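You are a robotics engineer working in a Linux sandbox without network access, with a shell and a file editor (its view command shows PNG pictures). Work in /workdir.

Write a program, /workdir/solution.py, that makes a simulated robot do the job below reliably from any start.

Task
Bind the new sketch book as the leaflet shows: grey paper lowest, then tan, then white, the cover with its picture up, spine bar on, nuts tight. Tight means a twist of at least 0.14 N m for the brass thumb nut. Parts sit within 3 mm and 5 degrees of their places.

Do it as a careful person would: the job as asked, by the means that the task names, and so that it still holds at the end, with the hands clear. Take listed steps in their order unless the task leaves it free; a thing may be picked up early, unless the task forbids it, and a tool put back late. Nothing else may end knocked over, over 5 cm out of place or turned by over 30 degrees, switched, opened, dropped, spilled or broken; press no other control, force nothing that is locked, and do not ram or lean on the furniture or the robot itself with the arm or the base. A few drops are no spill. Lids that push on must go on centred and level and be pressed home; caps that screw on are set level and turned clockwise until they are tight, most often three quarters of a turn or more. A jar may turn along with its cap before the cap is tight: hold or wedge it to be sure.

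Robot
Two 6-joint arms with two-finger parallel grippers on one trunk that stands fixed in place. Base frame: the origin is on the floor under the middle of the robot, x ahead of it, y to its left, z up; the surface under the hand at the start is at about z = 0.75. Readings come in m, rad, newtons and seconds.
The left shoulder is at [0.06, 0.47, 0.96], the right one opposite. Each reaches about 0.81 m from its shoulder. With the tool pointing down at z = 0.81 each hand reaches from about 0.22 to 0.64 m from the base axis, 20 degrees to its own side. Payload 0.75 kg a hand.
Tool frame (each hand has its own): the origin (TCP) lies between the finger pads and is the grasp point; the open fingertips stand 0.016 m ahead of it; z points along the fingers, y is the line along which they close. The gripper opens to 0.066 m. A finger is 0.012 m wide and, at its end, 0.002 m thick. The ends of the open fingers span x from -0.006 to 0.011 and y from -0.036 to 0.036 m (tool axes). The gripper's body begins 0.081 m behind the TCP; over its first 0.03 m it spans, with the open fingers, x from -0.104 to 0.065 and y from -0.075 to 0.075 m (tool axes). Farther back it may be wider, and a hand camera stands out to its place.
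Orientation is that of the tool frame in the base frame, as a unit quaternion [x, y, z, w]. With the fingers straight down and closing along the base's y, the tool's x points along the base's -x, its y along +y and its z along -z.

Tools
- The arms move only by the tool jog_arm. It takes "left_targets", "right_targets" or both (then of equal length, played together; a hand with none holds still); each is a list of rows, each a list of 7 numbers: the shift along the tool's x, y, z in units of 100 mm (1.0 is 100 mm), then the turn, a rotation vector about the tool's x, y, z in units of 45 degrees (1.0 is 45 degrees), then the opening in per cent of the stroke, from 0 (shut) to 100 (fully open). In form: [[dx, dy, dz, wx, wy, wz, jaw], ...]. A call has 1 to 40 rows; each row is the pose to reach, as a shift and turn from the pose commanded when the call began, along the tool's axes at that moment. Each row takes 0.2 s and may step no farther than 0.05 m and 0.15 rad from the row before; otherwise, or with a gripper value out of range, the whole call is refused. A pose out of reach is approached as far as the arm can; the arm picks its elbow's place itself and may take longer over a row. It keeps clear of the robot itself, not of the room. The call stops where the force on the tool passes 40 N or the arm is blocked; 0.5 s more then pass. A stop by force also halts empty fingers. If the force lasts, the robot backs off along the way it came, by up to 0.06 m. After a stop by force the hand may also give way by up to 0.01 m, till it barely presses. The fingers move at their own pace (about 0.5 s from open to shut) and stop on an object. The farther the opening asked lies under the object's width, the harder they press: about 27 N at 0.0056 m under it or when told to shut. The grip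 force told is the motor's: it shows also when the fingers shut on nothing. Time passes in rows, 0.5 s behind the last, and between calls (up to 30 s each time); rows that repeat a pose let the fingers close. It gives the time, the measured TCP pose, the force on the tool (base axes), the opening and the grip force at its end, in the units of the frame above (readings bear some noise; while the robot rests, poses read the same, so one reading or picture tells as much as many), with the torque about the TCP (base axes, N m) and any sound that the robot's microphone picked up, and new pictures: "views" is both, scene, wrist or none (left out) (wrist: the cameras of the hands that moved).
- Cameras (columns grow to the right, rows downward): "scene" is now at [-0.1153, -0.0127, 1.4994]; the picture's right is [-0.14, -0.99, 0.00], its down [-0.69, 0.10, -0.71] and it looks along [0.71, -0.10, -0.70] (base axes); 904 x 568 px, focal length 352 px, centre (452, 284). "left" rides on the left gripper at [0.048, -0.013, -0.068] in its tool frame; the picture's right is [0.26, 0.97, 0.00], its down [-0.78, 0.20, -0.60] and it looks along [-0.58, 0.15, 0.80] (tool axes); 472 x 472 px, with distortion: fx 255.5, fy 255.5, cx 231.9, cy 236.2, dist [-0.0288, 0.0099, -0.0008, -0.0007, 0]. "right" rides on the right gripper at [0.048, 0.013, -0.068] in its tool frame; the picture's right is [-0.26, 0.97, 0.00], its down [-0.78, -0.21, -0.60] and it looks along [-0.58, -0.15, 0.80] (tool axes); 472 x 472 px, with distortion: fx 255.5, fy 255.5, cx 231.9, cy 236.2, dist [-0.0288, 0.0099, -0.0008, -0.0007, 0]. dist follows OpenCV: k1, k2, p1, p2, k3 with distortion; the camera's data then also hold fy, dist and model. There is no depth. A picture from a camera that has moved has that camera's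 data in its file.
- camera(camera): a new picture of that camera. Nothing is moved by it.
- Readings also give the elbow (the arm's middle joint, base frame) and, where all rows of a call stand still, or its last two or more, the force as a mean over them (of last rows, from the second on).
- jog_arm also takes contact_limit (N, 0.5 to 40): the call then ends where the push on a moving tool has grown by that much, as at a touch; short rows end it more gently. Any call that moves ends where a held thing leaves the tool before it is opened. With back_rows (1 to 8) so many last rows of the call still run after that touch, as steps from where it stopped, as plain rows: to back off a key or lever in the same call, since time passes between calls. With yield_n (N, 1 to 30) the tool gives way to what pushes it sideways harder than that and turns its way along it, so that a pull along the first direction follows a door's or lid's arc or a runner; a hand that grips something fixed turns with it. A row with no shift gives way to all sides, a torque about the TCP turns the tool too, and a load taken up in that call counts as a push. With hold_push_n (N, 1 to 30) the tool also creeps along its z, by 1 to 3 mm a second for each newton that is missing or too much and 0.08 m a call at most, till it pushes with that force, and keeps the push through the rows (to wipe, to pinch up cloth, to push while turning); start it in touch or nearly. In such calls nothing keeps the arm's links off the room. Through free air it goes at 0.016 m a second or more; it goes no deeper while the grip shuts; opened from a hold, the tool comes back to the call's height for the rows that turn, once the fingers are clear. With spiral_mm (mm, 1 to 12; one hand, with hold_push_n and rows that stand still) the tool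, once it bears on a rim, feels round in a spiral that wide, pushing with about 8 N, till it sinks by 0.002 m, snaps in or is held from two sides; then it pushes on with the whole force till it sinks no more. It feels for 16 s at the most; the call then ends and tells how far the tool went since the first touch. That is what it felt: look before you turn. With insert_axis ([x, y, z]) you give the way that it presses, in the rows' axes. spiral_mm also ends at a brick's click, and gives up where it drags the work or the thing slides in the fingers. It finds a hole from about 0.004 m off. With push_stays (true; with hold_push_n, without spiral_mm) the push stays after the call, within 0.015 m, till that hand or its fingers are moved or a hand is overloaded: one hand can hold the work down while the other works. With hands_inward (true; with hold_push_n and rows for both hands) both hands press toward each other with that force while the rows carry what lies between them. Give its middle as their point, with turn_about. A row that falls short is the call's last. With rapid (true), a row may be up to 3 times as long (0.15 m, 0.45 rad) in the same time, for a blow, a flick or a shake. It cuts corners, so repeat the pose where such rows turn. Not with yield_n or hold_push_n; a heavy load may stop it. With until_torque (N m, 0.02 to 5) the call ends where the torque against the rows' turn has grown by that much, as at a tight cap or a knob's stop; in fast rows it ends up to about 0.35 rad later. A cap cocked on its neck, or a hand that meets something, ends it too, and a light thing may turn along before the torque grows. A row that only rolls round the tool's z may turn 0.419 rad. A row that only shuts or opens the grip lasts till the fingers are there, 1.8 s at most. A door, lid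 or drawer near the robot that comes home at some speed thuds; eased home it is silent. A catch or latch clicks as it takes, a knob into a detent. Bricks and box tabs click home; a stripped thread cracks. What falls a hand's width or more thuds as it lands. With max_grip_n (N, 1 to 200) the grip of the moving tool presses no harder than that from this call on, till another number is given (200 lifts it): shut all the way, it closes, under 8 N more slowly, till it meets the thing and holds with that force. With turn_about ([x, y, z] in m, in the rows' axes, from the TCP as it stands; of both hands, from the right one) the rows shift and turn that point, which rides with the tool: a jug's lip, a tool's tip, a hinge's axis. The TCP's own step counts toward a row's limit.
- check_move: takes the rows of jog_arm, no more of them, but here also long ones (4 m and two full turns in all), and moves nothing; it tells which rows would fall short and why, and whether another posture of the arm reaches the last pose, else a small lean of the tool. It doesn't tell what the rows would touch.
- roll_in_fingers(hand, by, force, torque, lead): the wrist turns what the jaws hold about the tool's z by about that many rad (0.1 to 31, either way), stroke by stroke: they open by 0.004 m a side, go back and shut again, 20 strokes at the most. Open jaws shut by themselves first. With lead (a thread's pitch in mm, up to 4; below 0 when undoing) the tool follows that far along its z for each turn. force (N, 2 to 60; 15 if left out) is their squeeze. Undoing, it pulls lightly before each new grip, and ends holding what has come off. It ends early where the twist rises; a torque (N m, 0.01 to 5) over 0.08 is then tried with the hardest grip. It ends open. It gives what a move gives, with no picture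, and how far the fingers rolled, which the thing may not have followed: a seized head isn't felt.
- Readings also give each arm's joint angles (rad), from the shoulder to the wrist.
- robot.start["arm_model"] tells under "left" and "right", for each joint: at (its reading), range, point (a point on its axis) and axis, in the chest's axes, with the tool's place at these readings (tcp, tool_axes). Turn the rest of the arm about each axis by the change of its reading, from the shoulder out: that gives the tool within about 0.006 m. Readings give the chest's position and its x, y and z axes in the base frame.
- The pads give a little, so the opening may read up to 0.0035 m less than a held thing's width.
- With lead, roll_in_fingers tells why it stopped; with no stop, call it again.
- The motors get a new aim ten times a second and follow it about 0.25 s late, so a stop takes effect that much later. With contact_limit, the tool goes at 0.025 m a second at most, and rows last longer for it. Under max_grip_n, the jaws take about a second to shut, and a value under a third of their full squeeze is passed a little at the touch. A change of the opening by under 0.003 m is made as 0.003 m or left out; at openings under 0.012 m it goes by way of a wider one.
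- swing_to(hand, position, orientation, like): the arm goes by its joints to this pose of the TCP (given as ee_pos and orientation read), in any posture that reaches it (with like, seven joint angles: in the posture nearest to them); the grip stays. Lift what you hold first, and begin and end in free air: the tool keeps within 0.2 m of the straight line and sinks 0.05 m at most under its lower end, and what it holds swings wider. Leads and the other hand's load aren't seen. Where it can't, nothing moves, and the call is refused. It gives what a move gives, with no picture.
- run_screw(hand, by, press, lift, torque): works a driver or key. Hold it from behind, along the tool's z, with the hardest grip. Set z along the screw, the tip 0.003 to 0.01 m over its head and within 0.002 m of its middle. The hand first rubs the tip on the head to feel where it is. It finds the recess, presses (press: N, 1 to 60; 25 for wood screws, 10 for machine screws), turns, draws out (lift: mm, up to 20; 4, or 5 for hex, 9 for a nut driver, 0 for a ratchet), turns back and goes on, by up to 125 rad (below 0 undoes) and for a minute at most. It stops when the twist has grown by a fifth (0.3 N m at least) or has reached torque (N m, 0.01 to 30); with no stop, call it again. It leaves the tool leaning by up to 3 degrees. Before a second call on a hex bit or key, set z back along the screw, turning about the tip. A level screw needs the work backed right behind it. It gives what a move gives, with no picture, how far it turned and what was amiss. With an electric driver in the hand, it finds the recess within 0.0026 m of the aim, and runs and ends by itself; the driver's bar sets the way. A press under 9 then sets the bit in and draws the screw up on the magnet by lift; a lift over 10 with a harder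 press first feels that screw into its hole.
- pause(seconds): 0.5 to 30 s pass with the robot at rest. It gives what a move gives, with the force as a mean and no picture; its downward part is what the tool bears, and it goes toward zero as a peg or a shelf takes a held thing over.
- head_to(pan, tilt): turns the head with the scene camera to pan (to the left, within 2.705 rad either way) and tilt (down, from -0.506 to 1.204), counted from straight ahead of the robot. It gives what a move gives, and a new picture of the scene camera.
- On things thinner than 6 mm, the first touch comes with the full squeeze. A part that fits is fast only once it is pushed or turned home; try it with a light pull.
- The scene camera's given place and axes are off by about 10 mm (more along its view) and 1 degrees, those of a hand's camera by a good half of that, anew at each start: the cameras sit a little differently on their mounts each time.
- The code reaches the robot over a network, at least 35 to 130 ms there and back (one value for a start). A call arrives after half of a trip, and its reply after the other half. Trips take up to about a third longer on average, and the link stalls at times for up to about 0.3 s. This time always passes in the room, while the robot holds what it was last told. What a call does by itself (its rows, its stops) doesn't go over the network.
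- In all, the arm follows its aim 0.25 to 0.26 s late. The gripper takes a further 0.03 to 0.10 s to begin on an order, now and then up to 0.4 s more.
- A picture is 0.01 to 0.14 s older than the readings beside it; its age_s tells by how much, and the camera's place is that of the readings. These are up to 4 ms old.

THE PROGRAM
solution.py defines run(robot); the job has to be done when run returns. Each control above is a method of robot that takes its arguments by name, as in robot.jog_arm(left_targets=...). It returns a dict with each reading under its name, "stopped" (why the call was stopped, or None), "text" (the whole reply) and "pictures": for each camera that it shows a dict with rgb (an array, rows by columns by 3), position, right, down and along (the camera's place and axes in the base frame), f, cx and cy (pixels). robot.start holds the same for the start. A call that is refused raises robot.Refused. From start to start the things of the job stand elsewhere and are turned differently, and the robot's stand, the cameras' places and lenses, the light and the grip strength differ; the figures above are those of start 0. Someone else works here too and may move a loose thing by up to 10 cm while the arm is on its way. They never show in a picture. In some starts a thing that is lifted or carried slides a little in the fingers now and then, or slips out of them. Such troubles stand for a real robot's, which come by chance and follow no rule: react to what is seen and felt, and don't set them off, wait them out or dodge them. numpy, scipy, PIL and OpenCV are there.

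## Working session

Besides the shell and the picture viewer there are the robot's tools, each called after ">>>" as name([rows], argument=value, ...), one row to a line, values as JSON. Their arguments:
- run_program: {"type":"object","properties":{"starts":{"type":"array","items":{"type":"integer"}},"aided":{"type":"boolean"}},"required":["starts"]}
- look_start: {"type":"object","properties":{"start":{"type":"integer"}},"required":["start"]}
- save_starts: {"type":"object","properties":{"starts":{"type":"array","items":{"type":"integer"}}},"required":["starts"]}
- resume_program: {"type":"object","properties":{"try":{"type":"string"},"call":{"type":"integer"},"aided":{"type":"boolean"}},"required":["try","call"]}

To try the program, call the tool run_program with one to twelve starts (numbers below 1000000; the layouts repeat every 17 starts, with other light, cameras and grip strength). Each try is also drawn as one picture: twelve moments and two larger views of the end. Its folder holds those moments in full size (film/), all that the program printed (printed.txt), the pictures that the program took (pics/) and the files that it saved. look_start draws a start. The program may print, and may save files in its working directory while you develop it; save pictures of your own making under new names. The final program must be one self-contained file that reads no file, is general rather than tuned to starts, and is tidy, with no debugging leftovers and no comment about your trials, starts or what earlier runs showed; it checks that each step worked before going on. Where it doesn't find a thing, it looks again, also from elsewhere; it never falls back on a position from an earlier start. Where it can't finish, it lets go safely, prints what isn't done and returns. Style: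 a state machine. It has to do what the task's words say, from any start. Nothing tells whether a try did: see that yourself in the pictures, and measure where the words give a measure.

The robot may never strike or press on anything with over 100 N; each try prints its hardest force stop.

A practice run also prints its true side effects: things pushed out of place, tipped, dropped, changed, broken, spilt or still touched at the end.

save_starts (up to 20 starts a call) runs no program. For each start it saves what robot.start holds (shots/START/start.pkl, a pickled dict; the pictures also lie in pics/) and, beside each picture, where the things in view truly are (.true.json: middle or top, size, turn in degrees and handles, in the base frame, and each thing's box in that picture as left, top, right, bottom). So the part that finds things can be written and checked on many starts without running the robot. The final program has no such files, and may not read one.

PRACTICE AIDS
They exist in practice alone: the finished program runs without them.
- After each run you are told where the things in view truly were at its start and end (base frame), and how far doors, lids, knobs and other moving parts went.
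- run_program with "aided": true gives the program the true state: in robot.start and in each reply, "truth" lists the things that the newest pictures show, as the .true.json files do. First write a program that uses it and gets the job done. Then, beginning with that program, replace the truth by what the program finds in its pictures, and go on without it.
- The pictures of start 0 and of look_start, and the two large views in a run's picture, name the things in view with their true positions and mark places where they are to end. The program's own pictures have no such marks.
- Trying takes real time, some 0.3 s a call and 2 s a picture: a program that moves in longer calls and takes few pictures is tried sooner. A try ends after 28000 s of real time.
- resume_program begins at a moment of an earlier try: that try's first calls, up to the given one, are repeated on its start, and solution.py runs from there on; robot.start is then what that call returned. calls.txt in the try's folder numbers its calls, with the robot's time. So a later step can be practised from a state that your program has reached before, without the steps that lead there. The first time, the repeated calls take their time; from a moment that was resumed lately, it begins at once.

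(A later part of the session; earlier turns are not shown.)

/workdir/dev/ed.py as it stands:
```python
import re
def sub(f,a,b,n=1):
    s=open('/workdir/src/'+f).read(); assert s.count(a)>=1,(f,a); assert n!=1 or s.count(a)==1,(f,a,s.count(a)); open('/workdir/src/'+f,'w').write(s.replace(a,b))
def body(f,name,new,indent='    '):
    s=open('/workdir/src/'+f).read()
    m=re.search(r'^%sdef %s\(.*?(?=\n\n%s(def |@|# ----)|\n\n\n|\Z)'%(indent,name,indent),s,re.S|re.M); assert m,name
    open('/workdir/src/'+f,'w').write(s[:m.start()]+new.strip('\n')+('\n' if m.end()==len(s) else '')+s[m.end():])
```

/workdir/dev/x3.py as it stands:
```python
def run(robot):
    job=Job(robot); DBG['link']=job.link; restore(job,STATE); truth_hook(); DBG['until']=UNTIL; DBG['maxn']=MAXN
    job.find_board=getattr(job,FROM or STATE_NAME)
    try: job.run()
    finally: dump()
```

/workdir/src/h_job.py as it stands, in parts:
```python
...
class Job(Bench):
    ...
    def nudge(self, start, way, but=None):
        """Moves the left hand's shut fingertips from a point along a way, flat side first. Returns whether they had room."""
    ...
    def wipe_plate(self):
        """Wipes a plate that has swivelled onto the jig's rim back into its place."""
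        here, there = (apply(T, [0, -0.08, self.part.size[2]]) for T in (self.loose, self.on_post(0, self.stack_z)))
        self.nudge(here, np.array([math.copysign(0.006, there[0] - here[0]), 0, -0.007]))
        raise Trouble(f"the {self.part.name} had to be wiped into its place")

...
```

```bash
cd /workdir && python - <<'E'
exec(open('dev/ed.py').read())
sub('h_job.py',"self.nudge(here, np.array([math.copysign(0.006, there[0] - here[0]), 0, -0.007]))","self.nudge(here, np.array([np.clip(3 * (there[0] - here[0]), -0.006, 0.006), -0.004, -0.007]))")
E
grep -n "wipe\|seated" runs/042_start22/log.txt | head -30; grep -n "wipe\|seated" runs/042_start24/log.txt | head; sed -n '/^\[379 /,/^\[396 /p' runs/042_start25/log.txt | cut -c1-260
```

```text
91:[45 65s] seated [-0.8 -0.2 3.0 | 0.1 2.1 -1.2] 0.99
92:[45 65s] == wipe_plate
95:[51 72s] TROUBLE the grey paper had to be wiped into its place
103:[56 78s] seated [-1.2 0.8 4.5 | 0.9 0.3 -0.1] 0.89
104:[56 78s] == wipe_plate
107:[62 85s] TROUBLE the grey paper had to be wiped into its place
115:[67 90s] seated [1.0 -2.1 2.6 | 0.9 -0.1 -0.1] 0.85
116:[67 90s] == wipe_plate
119:[73 103s] TROUBLE the grey paper had to be wiped into its place
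127:[78 113s] seated [0.5 -1.0 0.8 | 0.1 0.1 -0.3] 1.0
180:[104 145s] seated [-0.8 -0.5 0.6 | 0.0 0.0 -1.0] 0.75
233:[131 177s] seated [-0.8 0.1 1.0 | 0.1 0.1 -1.2] 0.99
282:[155 208s] seated [-0.8 -1.4 0.1 | 0.1 -0.1 -0.5] 0.9
335:[183 242s] seated [-0.1 0.7 1.5 | 1.0 0.3 -0.6] 0.67
87:[43 66s] seated [-0.7 0.1 3.4 | 0.1 2.3 -1.0] 0.99
88:[43 66s] == wipe_plate
91:[50 80s] TROUBLE the grey paper had to be wiped into its place
99:[55 91s] seated [-0.3 -0.6 0.8 | 0.0 0.1 -0.2] 0.99
148:[79 124s] seated [-0.9 -1.8 0.3 | 0.3 0.1 -1.1] 0.84
197:[105 157s] seated [-0.7 -0.0 0.9 | 0.1 0.2 -1.2] 1.0
246:[129 189s] seated [-0.8 -0.9 -0.4 | 0.1 0.2 -0.9] 0.9
317:[163 230s] seated [0.3 -0.0 0.8 | -0.7 0.4 -0.1] 0.87
[379 518s]      truth back[0.475, 0.007, 0.804] y-90.0 t0 spin[0.475, 0.089, 0.811] y-90.0 t0 bras[0.402, 0.272, 0.769] y116.0 t180 bras[0.522, 0.088, 0.821] y-13.0 t0 bras[0.603, 0.247, 0.769] y-68.0 t180
    fit 467 v111 l 12 solids share 0.96 n 144 cost 0.8 moved [-0.9 0.6 -0.7 | -0.1 -0.0 -0.1]
    fit 468 v110 l 2 solids share 0.78 n 141 cost 0.7 moved [0.3 1.6 -0.0 | 0.0 0.0 0.0]
    fit 469 v111 l 2 solids share 0.86 n 156 cost 1.4 moved [-1.7 -0.3 -0.6 | 0.0 0.0 -0.0]
    fit 470 v110 l 2 solids share 0.66 n 117 cost 2.0 moved [-0.3 0.3 -0.8 | -7.8 -0.0 9.3]
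    fit 471 v111 l 2 solids share 0.33 n 49 cost 0.7 moved [1.1 0.0 1.1 | -1.2 0.0 1.4]
    fit 472 v110 l 2 solids share 0.69 n 122 cost 3.1 moved [-0.1 0.5 -0.9 | 9.4 -0.0 -11.2]
    fit 473 v111 l 2 solids share 0.34 n 49 cost 0.7 moved [1.1 -0.5 1.0 | 1.9 -0.0 -2.3]
    fit 474 v110 l 2 solids share 0.70 n 138 cost 3.9 moved [-0.4 -0.1 -0.3 | -12.7 0.0 15.1]
    fit 475 v111 l 2 solids share 0.28 n 44 cost 1.2 moved [-0.7 0.5 -0.6 | -6.2 -0.0 7.3]
    fit 476 v110 l 2 solids share 0.69 n 135 cost 0.3 moved [-0.4 -0.1 -0.3 | 3.0 0.0 -3.5]
    fit 477 v111 l 2 solids share 0.60 n 112 cost 4.4 moved [-0.5 0.7 -1.2 | -11.7 0.0 13.9]
    fit 478 v110 l 2 solids share 0.69 n 138 cost 9.4 moved [-0.4 0.0 -0.4 | 19.6 0.0 -23.4]
    fit 479 v111 l 2 solids share 0.58 n 105 cost 1.5 moved [-0.1 1.0 -0.9 | 3.6 -0.0 -4.3]
    fit 480 v110 l 2 solids share 0.61 n 109 cost 0.9 moved [-0.3 -0.6 -0.9 | -2.9 -0.0 3.4]
    fit 481 v111 l 2 solids share 0.69 n 135 cost 10.8 moved [0.3 0.7 -0.0 | -21.0 -0.0 25.0]
    fit 482 v110 l 2 solids share 0.52 n 93 cost 0.6 moved [-0.9 -0.8 -0.9 | 2.0 0.0 -2.4]
    fit 483 v111 l 2 solids share 0.68 n 128 cost 0.3 moved [0.4 0.5 0.3 | -2.3 0.0 2.7]
    fit 484 v110 l 2 solids share 0.51 n 81 cost 0.9 moved [-1.2 -0.5 -1.3 | 0.8 0.0 -1.0]
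    fit 485 v111 l 2 solids share 0.67 n 127 cost 1.8 moved [0.4 -0.5 0.3 | 8.4 -0.0 -10.0]
    fit 486 v110 l 2 solids share 0.56 n 86 cost 1.7 moved [-1.4 0.0 -1.8 | 0.7 -0.0 -0.8]
    fit 487 v111 l 2 solids share 0.59 n 107 cost 5.4 moved [0.5 -0.7 -1.1 | -10.3 -0.0 12.2]
    fit 488 v110 l 2 solids share 0.51 n 77 cost 1.3 moved [-1.4 0.1 -1.5 | -2.8 0.0 3.4]
    fit 489 v111 l 2 solids share 0.58 n 105 cost 1.7 moved [-0.0 -0.8 -1.0 | 3.7 -0.0 -4.5]
    fit 490 v110 l 2 solids share 0.50 n 77 cost 1.7 moved [-1.4 0.7 -1.6 | 3.4 -0.0 -4.1]
    fit 491 v111 l 2 solids share 0.48 n 83 cost 3.1 moved [-0.7 -0.9 -0.9 | 10.1 -0.0 -12.0]
    fit 492 v110 l 2 solids share 0.54 n 90 cost 0.7 moved [-0.9 0.7 -0.9 | -2.4 0.0 2.9]
    fit 493 v111 l 2 solids share 0.49 n 76 cost 1.6 moved [-1.4 -0.8 -1.7 | 0.4 0.0 -0.5]
    fit 494 v110 l 2 solids share 0.25 n 36 cost 0.0 moved [-0.0 0.0 -0.3 | -0.8 0.0 0.1]
    fit 495 v111 l 2 solids share 0.59 n 97 cost 1.9 moved [0.2 -0.2 -2.4 | -2.6 -0.0 0.2]
    fit 496 v110 l 2 solids share 0.47 n 76 cost 1.6 moved [-0.0 -0.1 0.3 | -12.3 -0.0 1.1]
    fit 497 v111 l 2 solids share 0.50 n 83 cost 2.1 moved [0.2 0.3 -2.5 | 5.1 -0.0 -0.4]
    fit 498 v110 l 2 solids share 0.37 n 65 cost 0.4 moved [-0.3 -0.1 -0.8 | -2.8 -0.0 0.2]
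    fit 499 v111 l 2 solids share 0.46 n 77 cost 6.3 moved [-0.0 1.1 -2.1 | 21.9 0.0 -1.9]
    fit 500 v110 l 2 solids share 0.42 n 77 cost 0.1 moved [-0.0 -0.0 -0.5 | 0.3 -0.0 -0.0]
    fit 501 v111 l 2 solids share 0.25 n 22 cost 0.4 moved [0.1 1.0 -0.4 | -2.4 0.0 0.2]
    fit 502 v110 l 2 solids share 0.44 n 75 cost 0.1 moved [-0.1 0.0 -0.1 | 3.0 -0.0 -0.3]
    fit 503 v111 l 2 solids share 0.37 n 57 cost 2.1 moved [0.3 0.8 0.5 | -13.0 0.0 1.1]
    fit 504 v110 l 2 solids share 0.32 n 49 cost 0.3 moved [-0.0 -0.1 0.7 | 3.7 0.0 -0.3]
    fit 505 v111 l 2 solids share 0.47 n 80 cost 0.4 moved [0.0 0.6 -1.1 | -2.2 -0.0 0.2]
    fit 506 v110 l 2 solids share 0.23 n 20 cost 0.0 moved [0.0 -0.1 0.2 | -0.3 0.0 0.0]
    fit 507 v111 l 2 solids share 0.54 n 101 cost 0.2 moved [0.1 0.0 -0.7 | -2.5 0.0 0.2]
    fit 508 v110 l 2 solids share 0.23 n 34 cost 0.1 moved [-0.1 0.3 0.2 | -2.6 -0.0 0.2]
    fit 509 v111 l 2 solids share 0.51 n 91 cost 0.1 moved [0.0 -0.1 -0.5 | -0.9 0.0 0.1]
    fit 510 v110 l 2 solids share 0.53 n 87 cost 2.4 moved [0.0 -0.3 -2.4 | -9.2 0.0 0.8]
    fit 511 v111 l 2 solids share 0.49 n 82 cost 0.9 moved [-0.0 -0.3 -0.6 | 8.9 -0.0 -0.8]
    fit 512 v110 l 2 solids share 0.56 n 92 cost 1.8 moved [0.3 0.2 -2.2 | 3.6 -0.0 -0.3]
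    fit 513 v111 l 2 solids share 0.39 n 60 cost 2.3 moved [0.0 -0.6 -1.3 | 13.1 -0.0 -1.1]
    fit 514 v110 l 2 solids share 0.47 n 75 cost 1.7 moved [0.0 0.4 -1.9 | 7.9 -0.0 -0.7]
    fit 515 v111 l 2 solids share 0.23 n 38 cost 1.1 moved [0.2 -0.8 0.5 | 8.8 0.0 -0.8]
    fit 516 v110 l 2 solids share 0.21 n 29 cost 0.2 moved [0.0 -0.2 0.3 | 3.8 0.0 -0.3]
    fit 517 v111 l 2 solids share 0.49 n 82 cost 3.8 moved [0.1 -0.9 -2.4 | -14.1 -0.0 1.2]
    fit 518 v110 l 2 solids share 0.58 n 120 cost 1.7 moved [-0.0 -0.3 -0.9 | -0.0 -0.0 -0.0]
    fit 519 v111 l 2 solids share 0.70 n 145 cost 1.1 moved [-0.2 -0.1 -0.7 | -0.0 -0.0 0.0]
[379 518s] rest {0: np.float64(0.84), 40: np.float64(0.64), 85: np.float64(0.5), 180: np.float64(1.14)} [-73.3 265.8   6.8] [ 0. -0. -1.] tri [-73.7 266.2   6.7]
[379 518s] == take_nut
[383 527s]      truth back[0.475, 0.007, 0.804] y-90.0 t0 spin[0.475, 0.089, 0.811] y-90.0 t0 bras[0.402, 0.272, 0.769] y116.0 t180 bras[0.522, 0.088, 0.821] y-14.0 t0 bras[0.603, 0.247, 0.769] y-68.0 t180
    fit 520 v112 l 12 solids share 0.91 n 150 cost 1.8 moved [1.3 0.1 -2.2 | 0.1 -0.1 -0.0]
    fit 521 v112 l 2 solids share 0.59 n 128 cost 1.4 moved [0.3 0.7 -0.8 | 0.0 -0.0 -0.0]
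[383 527s] nut [0.3 0.7 -0.8 | 0.0 -0.0 -0.0] 0.59
[385 528s]      truth back[0.475, 0.007, 0.804] y-90.0 t0 spin[0.476, 0.088, 0.811] y-90.0 t0 bras[0.402, 0.272, 0.769] y116.0 t180 bras[0.523, 0.087, 0.821] y-14.0 t0 bras[0.603, 0.247, 0.769] y-68.0 t180
    fit 522 v113 l 12 solids share 0.89 n 127 cost 1.6 moved [0.6 -0.5 0.2 | 0.1 0.1 0.0]
    fit 523 v113 l 2 solids share 0.57 n 124 cost 0.9 moved [0.0 -0.2 -0.7 | 0.0 0.0 0.0]
[385 528s] nut [0.0 -0.2 -0.7 | 0.0 0.0 -0.0] 0.57
[392 536s] width 0.0
[392 536s] TROUBLE the nut isn't between the fingers
[392 536s] == recover
[394 538s] == check_posts
[398 544s]      truth back[0.476, 0.006, 0.804] y-90.0 t0 spin[0.477, 0.088, 0.811] y-90.0 t0 bras[0.402, 0.272, 0.769] y116.0 t180 bras[0.524, 0.087, 0.821] y-14.0 t0 bras[0.603, 0.247, 0.769] y-68.0 t180
    fit 524 v114 l 12 solids share 0.72 n 162 cost 1.2 moved [-1.1 -0.6 1.1 | 0.1 0.1 -0.4]
    fit 525 v114 l 5 solids share 0.81 n 162 cost 1.7 moved [0.0 -0.3 0.0 | 0.0 0.0 -0.5]
[398 544s] book [-0.7 0.9 0.0 | 0.0 0.0 -0.5] 0.81
    fit 526 v114 l 2 solids share 0.38 n 30 cost 30.5 moved [-0.1 0.6 -10.9 | 0.0 0.0 -0.0]
[398 544s]   post [-0.1 0.6 -10.9 | -0.0 0.0 -0.0] 0.38 0.05
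    fit 527 v114 l 2 solids share 0.23 n 32 cost 1.0 moved [0.2 -0.1 1.9 | 0.0 0.0 -0.0]
[398 544s]   post [0.2 -0.1 1.9 | -0.0 0.0 -0.0] 0.23 0.003
    fit 528 v114 l 2 solids share 0.79 n 110 cost 1.1 moved [-0.2 -0.0 -2.0 | 0.0 0.0 -0.0]
[398 544s]   post [-0.2 -0.0 -2.0 | -0.0 0.0 -0.0] 0.79 0.184
[398 544s] on posts {0.047: 0.0596} {0.047: 1} {0.047: 1}
[398 544s] == find_nuts
[401 551s]      truth back[0.476, 0.006, 0.804] y-90.0 t0 spin[0.477, 0.088, 0.811] y-90.0 t0 bras[0.402, 0.272, 0.769] y116.0 t180 bras[0.524, 0.087, 0.821] y-14.0 t0 bras[0.603, 0.247, 0.769] y-68.0 t180
    fit 529 v115 l 12 solids share 0.98 n 293 cost 0.3 moved [0.2 -0.0 0.1 | -0.1 -0.1 -0.1]
[403 553s]      truth back[0.476, 0.006, 0.804] y-90.0 t0 spin[0.477, 0.088, 0.811] y-90.0 t0 bras[0.402, 0.272, 0.769] y116.0 t180 bras[0.524, 0.087, 0.821] y-14.0 t0 bras[0.603, 0.247, 0.769] y-68.0 t180
    fit 530 v116 l 12 solids share 0.74 n 293 cost 1.3 moved [0.6 -0.2 0.6 | -0.1 -0.2 0.1]
[405 556s]      truth back[0.476, 0.006, 0.804] y-90.0 t0 spin[0.477, 0.088, 0.811] y-90.0 t0 bras[0.402, 0.272, 0.769] y116.0 t180 bras[0.524, 0.087, 0.821] y-14.0 t0 bras[0.603, 0.247, 0.769] y-68.0 t180
    fit 531 v117 l 12 solids share 0.69 n 272 cost 2.8 moved [0.0 0.8 -1.6 | -0.3 -0.3 0.2]
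[407 560s]      truth back[0.476, 0.006, 0.804] y-90.0 t0 spin[0.477, 0.088, 0.811] y-90.0 t0 bras[0.402, 0.272, 0.769] y116.0 t180 bras[0.524, 0.087, 0.821] y-14.0 t0 bras[0.603, 0.247, 0.769] y-68.0 t180
    fit 532 v118 l 12 solids share 0.96 n 122 cost 2.7 moved [0.2 -0.3 1.9 | 0.2 0.3 -0.1]
[407 560s] spots [[-0.074, 0.266, 0.007], [0.126, 0.241, 0.007]]
[407 560s] == study_nut
[410 565s]      truth back[0.476, 0.006, 0.804] y-90.0 t0 spin[0.477, 0.088, 0.811] y-90.0 t0 bras[0.402, 0.272, 0.769] y116.0 t180 bras[0.524, 0.087, 0.821] y-14.0 t0 bras[0.603, 0.247, 0.769] y-68.0 t180
    fit 533 v119 l 12 solids share 0.74 n 121 cost 0.2 moved [-0.4 0.1 0.1 | 0.1 -0.0 0.0]
[414 573s]      truth back[0.476, 0.006, 0.804] y-90.0 t0 spin[0.477, 0.088, 0.811] y-90.0 t0 bras[0.402, 0.272, 0.769] y116.0 t180 bras[0.524, 0.087, 0.821] y-14.0 t0 bras[0.603, 0.247, 0.769] y-68.0 t180
    fit 534 v120 l 12 solids share 1.00 n 82 cost 0.2 moved [-0.5 0.7 -1.0 | -0.1 -0.2 -0.1]
    fit 535 v119 l 2 solids share 0.87 n 159 cost 1.1 moved [-0.8 1.7 -0.3 | -0.0 -0.0 -0.0]
    fit 536 v120 l 2 solids share 0.88 n 159 cost 1.1 moved [-1.5 -0.7 -0.5 | 0.0 -0.0 -0.0]
    fit 537 v119 l 2 solids share 0.37 n 65 cost 1.2 moved [-0.7 0.7 -0.6 | -5.9 0.0 7.0]
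    fit 538 v120 l 2 solids share 0.32 n 47 cost 0.7 moved [0.9 0.5 0.8 | -3.3 0.0 3.9]
    fit 539 v119 l 2 solids share 0.58 n 103 cost 1.4 moved [-0.3 1.0 -1.0 | -3.2 -0.0 3.8]
    fit 540 v120 l 2 solids share 0.35 n 52 cost 0.6 moved [1.1 0.2 1.1 | 0.4 0.0 -0.5]
    fit 541 v119 l 2 solids share 0.60 n 115 cost 1.0 moved [0.0 1.3 -0.7 | -1.2 0.0 1.4]
    fit 542 v120 l 2 solids share 0.23 n 35 cost 0.1 moved [0.4 -0.0 0.4 | -0.8 -0.0 0.9]
    fit 543 v119 l 2 solids share 0.73 n 145 cost 1.6 moved [0.2 0.6 0.1 | -7.9 -0.0 9.4]
    fit 544 v120 l 2 solids share 0.48 n 78 cost 1.7 moved [-0.8 0.8 -1.0 | -6.3 0.0 7.5]
    fit 545 v119 l 2 solids share 0.70 n 137 cost 0.8 moved [0.3 -0.1 0.2 | 5.5 -0.0 -6.6]
    fit 546 v120 l 2 solids share 0.59 n 109 cost 3.1 moved [-0.2 0.7 -1.0 | -9.3 0.0 11.1]
    fit 547 v119 l 2 solids share 0.54 n 103 cost 1.5 moved [0.3 -1.0 -0.8 | 0.3 -0.0 -0.4]
    fit 548 v120 l 2 solids share 0.62 n 110 cost 2.9 moved [0.3 0.6 -1.0 | 5.9 -0.0 -7.1]
    fit 549 v119 l 2 solids share 0.56 n 101 cost 1.3 moved [0.1 -0.7 -0.9 | 1.1 -0.0 -1.3]
    fit 550 v120 l 2 solids share 0.80 n 160 cost 7.2 moved [0.1 -0.1 -0.5 | -16.6 -0.0 19.8]
    fit 551 v119 l 2 solids share 0.50 n 96 cost 2.6 moved [-0.7 -1.1 -0.8 | 9.2 -0.0 -10.9]
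    fit 552 v120 l 2 solids share 0.79 n 155 cost 0.4 moved [0.1 -0.1 -0.4 | 0.4 -0.0 -0.5]
    fit 553 v119 l 2 solids share 0.33 n 52 cost 0.4 moved [-0.1 -0.2 -0.2 | 3.6 -0.0 -4.3]
    fit 554 v120 l 2 solids share 0.79 n 157 cost 6.1 moved [-0.0 -0.2 -0.7 | 15.1 -0.0 -18.0]
    fit 555 v119 l 2 solids share 0.40 n 59 cost 0.7 moved [0.9 -0.0 0.9 | 3.2 0.0 -3.8]
    fit 556 v120 l 2 solids share 0.61 n 110 cost 2.9 moved [0.1 -1.0 -1.0 | -7.5 0.0 8.9]
    fit 557 v119 l 2 solids share 0.38 n 57 cost 1.1 moved [0.8 -0.7 1.0 | 4.3 0.0 -5.1]
    fit 558 v120 l 2 solids share 0.63 n 115 cost 2.9 moved [-0.4 -0.7 -1.1 | 8.4 0.0 -10.0]
    fit 559 v119 l 2 solids share 0.36 n 56 cost 1.2 moved [0.0 -0.1 0.3 | -6.7 -0.0 8.0]
    fit 560 v120 l 2 solids share 0.46 n 77 cost 1.4 moved [-1.1 -0.7 -1.2 | 4.4 0.0 -5.2]
    fit 561 v119 l 2 solids share 0.21 n 34 cost 0.1 moved [0.2 0.5 0.2 | -0.5 0.0 0.0]
    fit 562 v120 l 2 solids share 0.55 n 90 cost 3.4 moved [0.1 -0.5 -2.5 | -12.3 -0.0 1.1]
    fit 563 v119 l 2 solids share 0.34 n 52 cost 1.1 moved [0.0 0.8 -1.2 | -7.6 0.0 0.7]
    fit 564 v120 l 2 solids share 0.60 n 100 cost 1.7 moved [0.1 0.1 -2.4 | -0.4 0.0 0.0]
    fit 565 v119 l 2 solids share 0.45 n 75 cost 0.5 moved [0.2 0.4 -0.0 | -6.7 -0.0 0.6]
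    fit 566 v120 l 2 solids share 0.54 n 89 cost 3.0 moved [0.1 0.7 -2.3 | 11.6 -0.0 -1.0]
    fit 567 v119 l 2 solids share 0.54 n 100 cost 0.3 moved [0.0 0.3 -0.9 | -2.6 0.0 0.2]
    fit 568 v120 l 2 solids share 0.41 n 63 cost 3.1 moved [0.1 1.0 -2.1 | 12.6 0.0 -1.1]
    fit 569 v119 l 2 solids share 0.50 n 95 cost 0.2 moved [-0.2 0.2 -0.1 | 2.6 -0.0 -0.2]
    fit 570 v120 l 2 solids share 0.29 n 50 cost 0.2 moved [0.2 0.5 0.6 | 0.1 -0.0 -0.0]
    fit 571 v119 l 2 solids share 0.54 n 90 cost 0.3 moved [0.0 -0.3 -1.0 | 0.5 -0.0 -0.0]
    fit 572 v120 l 2 solids share 0.45 n 70 cost 1.0 moved [0.0 0.2 -1.1 | -8.2 -0.0 0.7]
    fit 573 v119 l 2 solids share 0.30 n 46 cost 0.6 moved [0.3 -0.5 1.0 | 4.7 -0.0 -0.4]
    fit 574 v120 l 2 solids share 0.47 n 81 cost 0.2 moved [-0.1 0.3 -0.8 | 0.4 -0.0 -0.0]
    fit 575 v119 l 2 solids share 0.27 n 36 cost 0.3 moved [0.1 -1.0 -0.2 | 2.1 -0.0 -0.2]
    fit 576 v120 l 2 solids share 0.50 n 92 cost 0.2 moved [0.1 -0.1 -0.9 | 1.2 0.0 -0.1]
    fit 577 v119 l 2 solids share 0.49 n 79 cost 7.0 moved [0.0 -1.2 -1.9 | -23.7 0.0 2.1]
    fit 578 v120 l 2 solids share 0.51 n 89 cost 0.4 moved [0.1 -0.3 -1.1 | 1.9 0.0 -0.2]
    fit 579 v119 l 2 solids share 0.58 n 98 cost 2.3 moved [-0.0 -0.6 -2.5 | -7.2 -0.0 0.6]
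    fit 580 v120 l 2 solids share 0.44 n 72 cost 1.7 moved [-0.0 -0.3 -0.8 | 12.5 -0.0 -1.1]
    fit 581 v119 l 2 solids share 0.52 n 88 cost 1.5 moved [0.0 -0.1 -2.4 | 0.1 -0.0 -0.0]
    fit 582 v120 l 2 solids share 0.22 n 32 cost 0.2 moved [0.2 -0.6 0.3 | 1.2 0.0 -0.1]
    fit 583 v119 l 2 solids share 0.27 n 44 cost 0.3 moved [0.1 -0.1 0.4 | -4.7 0.0 0.4]
    fit 584 v120 l 2 solids share 0.23 n 34 cost 0.5 moved [0.1 -0.5 -1.1 | -2.2 -0.0 0.2]
    fit 585 v119 l 2 solids share 0.70 n 147 cost 2.3 moved [0.3 -0.0 -1.1 | 0.0 -0.0 -0.0]
    fit 586 v120 l 2 solids share 0.76 n 157 cost 1.7 moved [-0.1 0.2 -0.9 | 0.0 -0.0 -0.0]
[414 573s] rest {0: np.float64(0.9), 40: np.float64(0.67), 85: np.float64(0.51), 180: np.float64(1.23)} [128.  241.1   7. ] [ 0.  0. -1.] tri [127.8 241.2   6.7]
< truncated lines 170-990 >
....0]
[743 1075s] book [-0.4 0.5 0.0 | -0.0 0.0 0.3] 0.36
    fit 1150 v192 l 2 solids share 0.76 n 149 cost 1.1 moved [-0.6 -1.5 -0.5 | -0.0 -0.0 -0.0]
[743 1075s]   post [-0.6 -1.5 -0.5 | 0.0 -0.0 -0.0] 0.76 0.246
[743 1075s] nut on post [-48.2  79.6  63.6] 0
[744 1077s]    low tip [-0.8 -0.4 62.2] lean 0.0 j6 -2.69 w 30.2 0.0 F [0.6, -2.0, 1.8] Tz -0.01
[746 1079s]    shut tip [-0.7 -1.1 62.1] lean 0.3 j6 -2.69 w 19.2 12.0 F [-3.5, 2.5, 1.0] Tz 0.04
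[747 1084s]    turned 5.39 firm 0 height 62.9 tip [-1.4 -0.3 59.1] lean 0.2 j6 2.71 w 19.2 12.6 F [-3.1, 0.7, -3.4] Tz 0.04
[749 1085s] == turn_nut
[751 1088s]      truth back[0.475, 0.008, 0.804] y-90.0 t0 spin[0.475, 0.089, 0.811] y-90.0 t0 bras[0.428, 0.089, 0.825] y-42.0 t0 bras[0.522, 0.089, 0.821] y-13.0 t0 bras[0.475, 0.089, 0.821] y91.0 t0
    fit 1151 v193 l 7 solids share 0.92 n 98 cost 12.9 moved [1.1 0.5 -0.5 | 0.1 -0.4 0.5]
    fit 1152 v193 l 5 solids share 0.30 n 106 cost 0.0 moved [0.0 0.1 0.0 | -0.0 -0.0 -0.0]
    fit 1153 v193 l 5 solids share 0.30 n 108 cost 0.0 moved [0.0 0.1 0.0 | -0.0 -0.0 -0.0]
[751 1088s] book [-0.4 0.7 0.0 | -0.0 0.0 0.3] 0.3
    fit 1154 v193 l 2 solids share 0.69 n 135 cost 0.7 moved [-0.2 -1.1 -0.7 | -0.0 -0.0 -0.0]
[751 1088s]   post [-0.2 -1.1 -0.7 | -0.0 0.0 0.0] 0.69 0.254
[751 1088s] nut on post [-47.8  80.1  62.9] 0
[752 1090s]    low tip [-0.2  0.6 60.4] lean 0.1 j6 -2.69 w 30.2 0.1 F [1.6, -0.5, 2.2] Tz 0.00
[754 1092s]    shut tip [-1.   0.9 59. ] lean 0.2 j6 -2.69 w 19.7 12.8 F [-3.9, 3.4, -3.2] Tz -0.01
[755 1097s]    turned 5.39 firm 0 height 62.2 tip [-0.7 -1.  59.4] lean 0.3 j6 2.70 w 19.2 11.5 F [0.2, -1.2, -2.6] Tz 0.04
[757 1098s] == turn_nut
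[759 1102s]      truth back[0.475, 0.008, 0.804] y-90.0 t0 spin[0.475, 0.089, 0.811] y-90.0 t0 bras[0.428, 0.089, 0.824] y-2.0 t0 bras[0.522, 0.089, 0.821] y-13.0 t0 bras[0.475, 0.089, 0.821] y91.0 t0
    fit 1155 v194 l 7 solids share 1.00 n 104 cost 3.7 moved [0.5 0.0 -0.8 | 0.1 -0.2 0.2]
    fit 1156 v194 l 5 solids share 0.33 n 107 cost 0.0 moved [0.0 0.1 0.0 | 0.0 0.0 0.0]
    fit 1157 v194 l 5 solids share 0.32 n 106 cost 0.0 moved [0.0 0.2 0.0 | 0.0 0.0 0.0]
[759 1102s] book [-0.4 0.8 0.0 | -0.0 0.0 0.3] 0.33
    fit 1158 v194 l 2 solids share 0.78 n 152 cost 0.9 moved [-0.4 -1.2 -0.8 | -0.0 -0.0 0.0]
[759 1102s]   post [-0.4 -1.2 -0.8 | -0.0 -0.0 -0.0] 0.78 0.25
[759 1102s] nut on post [-48.   80.   62.2] 0
[760 1104s]    low tip [-1.6  0.1 59.1] lean 0.2 j6 -2.69 w 30.2 0.1 F [-0.1, 0.0, 1.8] Tz 0.03
[762 1106s]    shut tip [-1.   0.9 57.7] lean 0.2 j6 -2.69 w 19.4 11.1 F [-4.1, 4.5, -0.9] Tz 0.02
[763 1110s]    turned 5.39 firm 0 height 61.5 tip [-1.3 -0.9 57.7] lean 0.1 j6 2.69 w 19.4 10.9 F [-0.9, 0.4, 2.6] Tz 0.01
[765 1112s] == turn_nut
[767 1116s]      truth back[0.475, 0.008, 0.804] y-90.0 t0 spin[0.475, 0.089, 0.811] y-90.0 t0 bras[0.428, 0.089, 0.823] y48.0 t0 bras[0.522, 0.089, 0.821] y-13.0 t0 bras[0.475, 0.089, 0.821] y91.0 t0
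    fit 1159 v195 l 7 solids share 0.69 n 74 cost 3.3 moved [1.0 0.4 0.3 | -0.0 -0.0 0.1]
    fit 1160 v195 l 5 solids share 0.22 n 77 cost 3.2 moved [0.0 -3.6 0.0 | -0.0 -0.0 -0.0]
    fit 1161 v195 l 5 solids share 0.20 n 68 cost 0.0 moved [0.0 -2.1 0.0 | -0.0 -0.0 -0.0]
[767 1116s] book [-0.4 0.8 0.0 | -0.0 0.0 0.3] 0.22
    fit 1162 v195 l 2 solids share 0.72 n 140 cost 2.0 moved [0.3 -1.9 -1.1 | -0.0 -0.0 -0.0]
[767 1116s]   post [0.3 -1.9 -1.1 | -0.0 0.0 0.0] 0.72 0.247
[767 1116s] nut on post [-47.2  79.2  61.5] 0
[768 1117s]    low tip [ 0.8 -1.4 59.7] lean 0.2 j6 -2.69 w 30.2 0.0 F [2.1, -0.6, 2.5] Tz 0.00
[770 1120s]    shut tip [ 0.6 -1.5 58.8] lean 0.3 j6 -2.70 w 19.7 13.1 F [-3.6, 3.0, -1.9] Tz -0.02
[771 1124s]    turned 5.39 firm 0 height 60.9 tip [-0.9 -1.  57.1] lean 0.1 j6 2.69 w 19.7 13.1 F [1.2, -2.6, 3.7] Tz 0.05
[773 1126s] == turn_nut
[775 1129s]      truth back[0.475, 0.008, 0.804] y-90.0 t0 spin[0.475, 0.09, 0.811] y-90.0 t0 bras[0.428, 0.089, 0.823] y97.0 t0 bras[0.522, 0.089, 0.821] y-13.0 t0 bras[0.475, 0.089, 0.821] y91.0 t0
    fit 1163 v196 l 7 solids share 0.96 n 98 cost 2.8 moved [0.3 -0.0 -0.4 | 0.1 -0.1 0.2]
    fit 1164 v196 l 5 solids share 0.30 n 102 cost 0.0 moved [0.0 -0.3 0.0 | 0.0 0.0 0.0]
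    fit 1165 v196 l 5 solids share 0.30 n 103 cost 0.0 moved [0.0 -0.3 0.0 | 0.0 0.0 0.0]
[775 1129s] book [-0.4 0.5 0.0 | -0.0 0.0 0.3] 0.3
    fit 1166 v196 l 2 solids share 0.78 n 152 cost 0.9 moved [-0.2 -1.2 -1.0 | 0.0 0.0 0.0]
[775 1129s]   post [-0.2 -1.2 -1.0 | 0.0 0.0 -0.0] 0.78 0.245
[775 1129s] nut on post [-47.7  79.6  60.9] 0
[776 1131s]    low tip [-0.4  0.9 58.4] lean 0.2 j6 -2.70 w 29.8 0.0 F [0.4, -0.1, 2.4] Tz -0.03
[778 1133s]    shut tip [-0.5  0.1 58.1] lean 0.0 j6 -2.70 w 19.7 12.9 F [-1.3, 3.9, 0.4] Tz 0.01
[779 1138s]    turned 5.39 firm 0 height 60.2 tip [-1.3 -0.5 57. ] lean 0.1 j6 2.69 w 19.5 12.8 F [3.4, -4.2, 2.4] Tz 0.01
[781 1140s] == turn_nut
[783 1143s]      truth back[0.475, 0.008, 0.804] y-90.0 t0 spin[0.475, 0.089, 0.811] y-90.0 t0 bras[0.428, 0.089, 0.822] y144.0 t0 bras[0.522, 0.089, 0.821] y-13.0 t0 bras[0.475, 0.089, 0.821] y91.0 t0
    fit 1167 v197 l 7 solids share 0.96 n 129 cost 4.2 moved [-0.1 -1.1 2.0 | -0.2 0.3 0.1]
    fit 1168 v197 l 5 solids share 0.30 n 71 cost 0.0 moved [0.0 0.3 -0.0 | -0.0 -0.0 0.0]
    fit 1169 v197 l 5 solids share 0.29 n 69 cost 0.0 moved [0.0 0.2 0.0 | -0.0 -0.0 0.0]
[783 1143s] book [-0.4 0.5 0.0 | -0.0 0.0 0.3] 0.3
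    fit 1170 v197 l 2 solids share 0.77 n 150 cost 1.4 moved [-0.1 -1.8 0.4 | -0.0 -0.0 0.0]
[783 1143s]   post [-0.1 -1.8 0.4 | -0.0 0.0 -0.0] 0.77 0.244
[783 1143s] nut on post [-47.9  79.7  60.2] 0
[784 1145s]    low tip [-0.9  0.  57.5] lean 0.1 j6 -2.24 w 29.4 0.0 F [0.2, -1.7, 2.1] Tz 0.02
[786 1147s]    shut tip [-0.5 -0.5 57.3] lean 0.1 j6 -2.23 w 19.4 13.4 F [-3.2, 2.9, -2.3] Tz -0.00
[787 1150s]    turned 4.50 firm 0 height 59.6 tip [-0.9 -1.  57. ] lean 0.1 j6 2.27 w 19.2 12.5 F [-1.1, 0.5, 0.3] Tz 0.04
[789 1152s] == turn_nut
[789 1152s] == tighten_nut
[791 1155s]      truth back[0.475, 0.008, 0.804] y-90.0 t0 spin[0.475, 0.09, 0.811] y-90.0 t0 bras[0.428, 0.089, 0.821] y-109.0 t0 bras[0.522, 0.089, 0.821] y-13.0 t0 bras[0.475, 0.089, 0.821] y91.0 t0
    fit 1171 v198 l 7 solids share 0.90 n 183 cost 5.5 moved [-0.8 -1.0 -0.0 | -0.1 -0.0 0.2]
    fit 1172 v198 l 5 solids share 0.57 n 157 cost 0.0 moved [0.0 -0.0 0.0 | -0.0 -0.0 0.0]
    fit 1173 v198 l 5 solids share 0.57 n 155 cost 0.0 moved [0.0 -0.0 0.0 | -0.0 -0.0 0.0]
[791 1155s] book [-0.4 0.5 0.0 | -0.0 -0.0 0.3] 0.57
    fit 1174 v198 l 2 solids share 0.77 n 151 cost 0.2 moved [0.2 0.6 -0.2 | -0.0 -0.0 0.0]
[791 1155s]   post [0.2 0.6 -0.2 | 0.0 -0.0 0.0] 0.77 0.268
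[791 1155s] nut on post [-47.7  81.8  59.6] 0
[792 1156s]    low tip [ 3.6  0.9 58.9] lean 0.2 j6 -0.88 w 30.2 0.0 F [-0.7, 0.6, 3.0] Tz 0.02
[794 1158s]    shut tip [ 3.1 -0.6 58.6] lean 0.3 j6 -0.88 w 18.9 26.7 F [-3.3, 1.5, 3.3] Tz 0.01
[804 1166s]    turned 0.73 firm 1 height 59.6 tip [ 1.8 -2.5 59. ] lean 0.6 j6 -0.17 w 19.0 26.5 F [-5.4, 1.1, -0.7] Tz 0.26
[804 1166s]    twists [0.0, 0.03, 0.06, 0.02, 0.13, 0.16, 0.21, 0.15, 0.24, 0.19, 0.26]
[806 1168s] == check_posts
[810 1173s]      truth back[0.475, 0.008, 0.804] y-90.0 t0 spin[0.475, 0.09, 0.811] y-90.0 t0 bras[0.428, 0.089, 0.821] y-143.0 t0 bras[0.522, 0.089, 0.821] y-13.0 t0 bras[0.475, 0.089, 0.821] y91.0 t0
    fit 1175 v199 l 14 solids share 0.60 n 158 cost 13.2 moved [0.8 -0.7 3.9 | 0.2 -0.6 0.5]
    fit 1176 v199 l 7 solids share 0.78 n 220 cost 1.6 moved [-0.4 1.9 -0.0 | 0.0 0.0 0.2]
[810 1173s] book [-0.8 2.4 0.0 | -0.0 -0.0 0.5] 0.78
    fit 1177 v199 l 2 solids share 0.81 n 89 cost 1.6 moved [0.5 0.1 -2.1 | 0.0 0.0 0.0]
[810 1173s]   post [0.5 0.1 -2.1 | -0.0 -0.0 -0.0] 0.81 0.197
    fit 1178 v199 l 2 solids share 0.75 n 102 cost 1.4 moved [0.1 0.2 -2.3 | 0.0 0.0 0.0]
[810 1173s]   post [0.1 0.2 -2.3 | -0.0 -0.0 -0.0] 0.75 0.189
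    fit 1179 v199 l 2 solids share 0.78 n 102 cost 1.9 moved [-0.5 -0.2 -2.4 | 0.0 0.0 0.0]
[810 1173s]   post [-0.5 -0.2 -2.4 | -0.0 -0.0 -0.0] 0.78 0.186
[810 1173s] on posts {-0.047: 0.0596, 0.0: 0.0596, 0.047: 0.0596} {0.047: 1, 0.0: 1, -0.047: 1} {0.047: 1, 0.0: 1, -0.047: 1}
[813 1180s] == turn_nut
[813 1180s] == tighten_nut
[815 1182s]      truth back[0.475, 0.008, 0.804] y-90.0 t0 spin[0.475, 0.09, 0.811] y-90.0 t0 bras[0.428, 0.089, 0.821] y-143.0 t0 bras[0.522, 0.089, 0.821] y-13.0 t0 bras[0.475, 0.089, 0.821] y91.0 t0
    fit 1180 v200 l 7 solids share 0.68 n 91 cost 2.2 moved [-1.0 1.0 -2.8 | -0.0 -0.3 0.0]
    fit 1181 v200 l 5 solids share 0.35 n 108 cost 0.0 moved [0.0 0.2 -0.0 | 0.0 -0.0 0.0]
    fit 1182 v200 l 5 solids share 0.35 n 107 cost 0.0 moved [-0.0 0.2 0.0 | 0.0 -0.0 0.0]
[815 1182s] book [-0.8 2.6 0.0 | -0.0 0.0 0.5] 0.35
    fit 1183 v200 l 2 solids share 0.59 n 115 cost 2.8 moved [0.4 -2.5 0.1 | 0.0 0.0 0.0]
[815 1182s]   post [0.4 -2.5 0.1 | -0.0 0.0 -0.0] 0.59 0.268
[815 1182s] nut on post [45.9 81.6 59.6] 0
[816 1183s]    low tip [ 3.4 -1.6 59.9] lean 2.9 j6 -0.90 w 30.1 0.0 F [9.9, -7.4, -2.0] Tz -0.02
[818 1186s]    shut tip [ 3.8 -1.9 59.6] lean 3.1 j6 -0.90 w 19.0 27.2 F [8.4, -6.8, 8.7] Tz -0.01
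[822 1189s]    turned 0.26 firm 1 height 59.6 tip [ 3.1 -1.9 59. ] lean 3.0 j6 -0.64 w 19.0 27.5 F [-6.5, 4.2, 0.5] Tz 0.28
[822 1189s]    twists [0.0, 0.17, 0.14, 0.26, 0.28]
[824 1191s] == check_posts
[828 1197s]      truth back[0.475, 0.008, 0.804] y-90.0 t0 spin[0.475, 0.09, 0.811] y-90.0 t0 bras[0.428, 0.089, 0.821] y-143.0 t0 bras[0.522, 0.089, 0.821] y-22.0 t0 bras[0.475, 0.089, 0.821] y91.0 t0
    fit 1184 v201 l 14 solids share 0.72 n 223 cost 3.4 moved [1.4 -2.4 1.1 | 0.1 -0.2 -0.3]
    fit 1185 v201 l 7 solids share 0.80 n 232 cost 0.2 moved [0.0 -0.9 0.0 | -0.0 -0.0 -0.1]
[828 1197s] book [-0.8 1.7 0.0 | -0.0 0.0 0.4] 0.8
    fit 1186 v201 l 2 solids share 0.76 n 89 cost 1.2 moved [0.2 0.1 -2.1 | -0.0 -0.0 0.0]
[828 1197s]   post [0.2 0.1 -2.1 | 0.0 0.0 -0.0] 0.76 0.201
    fit 1187 v201 l 2 solids share 0.74 n 102 cost 1.4 moved [0.1 0.2 -2.3 | -0.0 -0.0 0.0]
[828 1197s]   post [0.1 0.2 -2.3 | 0.0 0.0 -0.0] 0.74 0.196
    fit 1188 v201 l 2 solids share 0.79 n 104 cost 1.4 moved [-0.3 -0.1 -2.2 | -0.0 -0.0 0.0]
[828 1197s]   post [-0.3 -0.1 -2.2 | 0.0 0.0 -0.0] 0.79 0.186
[828 1197s] on posts {-0.047: 0.0596, 0.0: 0.0596, 0.047: 0.0596} {0.047: 2, 0.0: 1, -0.047: 1} {0.047: 2, 0.0: 1, -0.047: 1}
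[831 1204s] == turn_nut
[831 1204s] == tighten_nut
[833 1205s]      truth back[0.475, 0.008, 0.804] y-90.0 t0 spin[0.475, 0.09, 0.811] y-90.0 t0 bras[0.428, 0.089, 0.821] y-143.0 t0 bras[0.522, 0.089, 0.821] y-22.0 t0 bras[0.475, 0.089, 0.821] y91.0 t0
    fit 1189 v202 l 7 solids share 0.77 n 114 cost 7.2 moved [1.1 0.9 -1.7 | 0.1 -0.1 0.6]
    fit 1190 v202 l 5 solids share 0.29 n 128 cost 0.0 moved [0.0 0.4 0.0 | -0.0 0.0 0.0]
    fit 1191 v202 l 5 solids share 0.28 n 125 cost 0.0 moved [-0.0 0.4 0.0 | -0.0 0.0 0.0]
[833 1205s] book [-0.8 1.7 0.0 | -0.0 0.0 0.4] 0.29
    fit 1192 v202 l 2 solids share 0.65 n 129 cost 0.9 moved [1.0 -1.0 -0.0 | -0.0 0.0 0.0]
[833 1205s]   post [1.0 -1.0 -0.0 | -0.0 0.0 -0.0] 0.65 0.266
[833 1205s] nut on post [-0.5 81.6 59.6] 0
[834 1207s]    low tip [ 4.2 -0.6 59.1] lean 0.1 j6 -0.89 w 30.1 0.3 F [-8.9, 7.5, 1.1] Tz -0.01
[836 1209s]    shut tip [ 4.9 -1.3 59.7] lean 0.3 j6 -0.89 w 19.7 27.1 F [-7.6, 6.7, -2.1] Tz -0.01
[846 1216s]    turned 0.71 firm 1 height 59.6 tip [ 5.2 -3.4 59.4] lean 0.6 j6 -0.19 w 19.2 25.6 F [0.6, -3.0, 0.5] Tz 0.26
[846 1216s]    twists [0.0, 0.16, 0.17, 0.09, 0.0, 0.05, 0.14, 0.18, 0.23, 0.18, 0.26]
[848 1218s] == check_posts
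[852 1224s]      truth back[0.475, 0.008, 0.804] y-91.0 t0 spin[0.476, 0.089, 0.811] y-90.0 t0 bras[0.429, 0.089, 0.821] y-143.0 t0 bras[0.523, 0.088, 0.821] y-22.0 t0 bras[0.476, 0.089, 0.821] y83.0 t0
    fit 1193 v203 l 14 solids share 0.70 n 304 cost 2.4 moved [0.7 -0.1 0.1 | -0.1 0.3 -0.2]
    fit 1194 v203 l 7 solids share 0.72 n 220 cost 1.8 moved [0.2 0.1 -0.0 | -0.0 0.0 -0.5]
[852 1224s] book [-0.5 1.8 0.0 | -0.0 0.0 -0.0] 0.72
    fit 1195 v203 l 2 solids share 0.77 n 112 cost 1.8 moved [0.5 0.3 -2.2 | -0.0 -0.0 -0.0]
[852 1224s]   post [0.5 0.3 -2.2 | -0.0 0.0 0.0] 0.77 0.195
    fit 1196 v203 l 2 solids share 0.76 n 105 cost 1.4 moved [0.2 0.1 -2.3 | -0.0 -0.0 -0.0]
[852 1224s]   post [0.2 0.1 -2.3 | -0.0 0.0 0.0] 0.76 0.191
    fit 1197 v203 l 2 solids share 0.78 n 103 cost 2.1 moved [-0.5 -0.2 -2.4 | -0.0 -0.0 -0.0]
[852 1224s]   post [-0.5 -0.2 -2.4 | -0.0 0.0 0.0] 0.78 0.182
[852 1224s] on posts {-0.047: 0.0596, 0.0: 0.0596, 0.047: 0.0596} {0.047: 2, 0.0: 2, -0.047: 1} {0.047: 2, 0.0: 2, -0.047: 1}
[855 1230s] == turn_nut
[855 1230s] == tighten_nut
[857 1231s]      truth back[0.475, 0.008, 0.804] y-91.0 t0 spin[0.476, 0.089, 0.811] y-90.0 t0 bras[0.429, 0.089, 0.821] y-143.0 t0 bras[0.523, 0.088, 0.821] y-22.0 t0 bras[0.476, 0.089, 0.821] y83.0 t0
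    fit 1198 v204 l 7 solids share 0.93 n 198 cost 1.1 moved [0.7 0.4 -1.0 | 0.1 0.1 0.0]
    fit 1199 v204 l 5 solids share 0.44 n 134 cost 0.9 moved [0.0 -1.9 0.0 | -0.0 0.0 -0.0]
    fit 1200 v204 l 5 solids share 0.43 n 131 cost 0.0 moved [0.0 -1.9 0.0 | -0.0 0.0 -0.0]
[857 1231s] book [-0.5 -0.1 0.0 | -0.0 0.0 -0.0] 0.44
    fit 1201 v204 l 2 solids share 0.78 n 153 cost 0.5 moved [0.7 0.7 0.4 | -0.0 0.0 0.0]
[857 1231s]   post [0.7 0.7 0.4 | -0.0 -0.0 -0.0] 0.78 0.269
[857 1231s] nut on post [-46.6  81.7  59.6] 0
[858 1233s]    low tip [ 4.9  0.7 59. ] lean 0.2 j6 -0.89 w 30.1 0.1 F [-6.8, 7.1, 0.2] Tz 0.02
[860 1235s]    shut tip [ 4.3  0.2 58.5] lean 0.3 j6 -0.89 w 19.5 26.9 F [-4.9, 4.0, -1.4] Tz 0.03
[872 1244s]    turned 0.86 firm 1 height 59.6 tip [ 4.1 -2.1 58.6] lean 0.6 j6 -0.04 w 19.4 27.2 F [-0.5, -2.5, 0.3] Tz 0.27
[872 1244s]    twists [0.0, 0.19, 0.16, 0.17, 0.14, 0.09, 0.09, 0.1, 0.12, 0.1, 0.19, 0.23, 0.27]
[874 1246s] == check_posts
[878 1252s]      truth back[0.475, 0.007, 0.804] y-91.0 t0 spin[0.476, 0.089, 0.811] y-90.0 t0 bras[0.429, 0.089, 0.821] y-149.0 t0 bras[0.523, 0.088, 0.821] y-22.0 t0 bras[0.476, 0.088, 0.821] y83.0 t0
    fit 1202 v205 l 14 solids share 0.78 n 257 cost 2.4 moved [0.7 -0.2 1.4 | -0.2 0.2 0.0]
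    fit 1203 v205 l 7 solids share 0.77 n 232 cost 0.4 moved [-0.1 0.5 0.0 | 0.0 0.0 -0.3]
[878 1252s] book [-0.7 0.4 0.0 | -0.0 0.0 -0.3] 0.77
    fit 1204 v205 l 2 solids share 0.76 n 99 cost 1.2 moved [-0.0 0.2 -2.1 | 0.0 0.0 -0.0]
[878 1252s]   post [-0.0 0.2 -2.1 | 0.0 -0.0 -0.0] 0.76 0.196
    fit 1205 v205 l 2 solids share 0.78 n 108 cost 1.4 moved [0.1 0.3 -2.2 | 0.0 0.0 -0.0]
[878 1252s]   post [0.1 0.3 -2.2 | 0.0 -0.0 -0.0] 0.78 0.19
    fit 1206 v205 l 2 solids share 0.78 n 103 cost 1.2 moved [-0.2 -0.1 -2.1 | 0.0 0.0 -0.0]
[878 1252s]   post [-0.2 -0.1 -2.1 | 0.0 -0.0 -0.0] 0.78 0.186
[878 1252s] on posts {-0.047: 0.0596, 0.0: 0.0596, 0.047: 0.0596} {0.047: 2, 0.0: 2, -0.047: 2} {0.047: 2, 0.0: 2, -0.047: 2}
[878 1252s] == finish
```

```bash
cd /workdir && cat dev/mv.py; cat dev/res.sh; cat dev/show.py | head -60; cat dev/final.py
```

```text
exec(open('/workdir/dev/lib.py').read())
for m in pickle.load(open(glob.glob('/workdir/runs/%s*'%sys.argv[1])[0]+'/moves.pkl','rb')):
    if len(sys.argv)>2 and m['side'][0]!=sys.argv[2]: continue
    mid,half=dead_band(m['q']); print(m['side'][0],'%.0f'%m['t'],(m['q']/DEG).round().astype(int),'dq',((m['q']-m['q0'])*1e3).round().astype(int),'c-q-mid',((m['c']-m['q']-mid)*1e3).round().astype(int),'half',(half*1e3).round().astype(int)[1:3])
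#!/bin/bash
# res.sh RUN CALL [FROM] [UNTIL] [MAXN]
cd /workdir; python dev/embed.py $1 $2; echo "FROM='$3'; UNTIL='$4'.split(','); MAXN=${5:-999}" >> dev/st.py; dev/mk.sh dev/z_debug.py dev/st.py dev/x3.py
# show.py run cols scale fit-numbers (a-b ranges) ; vN shows the raw view
exec(open('/workdir/dev/lib.py').read())
def unplain(t): return Finger(t[0]) if len(t)==1 else Solid(*t)
def getview(d,n):
    p=pickle.load(open('%s/v%03d.pkl'%(d,n),'rb')); v=View.__new__(View); v.__dict__.update(p); v._blurred={}; v.pose=p.get('pose',p.get('told')); v.mask=np.zeros(v.rgb.shape[:2],np.uint8); return v
def getfit(d,fits,k):
    f=fits[k]; v=getview(d,f['n']); v.mask=np.unpackbits(f['mask'])[:v.mask.size].reshape(v.mask.shape)
    v.pose=f.get('pose',v.pose)
    return v,[unplain(t) for t in f['model']],[unplain(t) for t in f['others']],f
def rundir(s): return sorted(glob.glob('/workdir/runs/%s*'%s))[0] if not os.path.isdir('/workdir/runs/'+s) else '/workdir/runs/'+s
if __name__=='__main__':
    d=rundir(sys.argv[1]); fits=pickle.load(open(d+'/fits.pkl','rb')); ims=[]; s=float(sys.argv[3]); crop=None
    for a in sys.argv[4:]:
        if a[0]=='c': crop=[int(int(x)*s) for x in a[1:].split(',')]; continue
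        raw=a[0]=='v'; a=a.lstrip('v'); lo,hi=(a.split('-')*2)[:2]
        for k in range(int(lo),int(hi)+1):
            if raw: im=drawv(getview(d,k),[],s); lab='v%d'%k
            else: v,m,o,f=getfit(d,fits,k); im=drawv(v,overlay(v,f['place'],m,o),s); lab='%d v%d %.2f'%(k,f['n'],f['share'])
            if crop: im=im[crop[1]:crop[3],crop[0]:crop[2]].copy()
            cv2.putText(im,lab,(3,14),0,0.5,(255,0,255),1); ims.append(im)
    mont(ims,'/workdir/v/a.png',int(sys.argv[2]))
import pickle,sys,glob
for d in sorted(sum((glob.glob('/workdir/runs/%s*'%a) for a in sys.argv[1:]),[])):
    try: t=pickle.load(open(d+'/truths.pkl','rb'))
    except Exception: continue
    last={}
    for k in sorted(t):
        b=[x for x in t[k] if x['name'][:4]=='back']
        if not b: continue
        for x in t[k]:
            if x['name'][:4] in('grey','tan ','whit','fron','spin','bind'): last[x['name'][:4]]=([round((p-q)*1000) for p,q in zip(x['centre'],b[0]['centre'])],x['yaw']-b[0]['yaw'])
    print(d[-11:],last)
```

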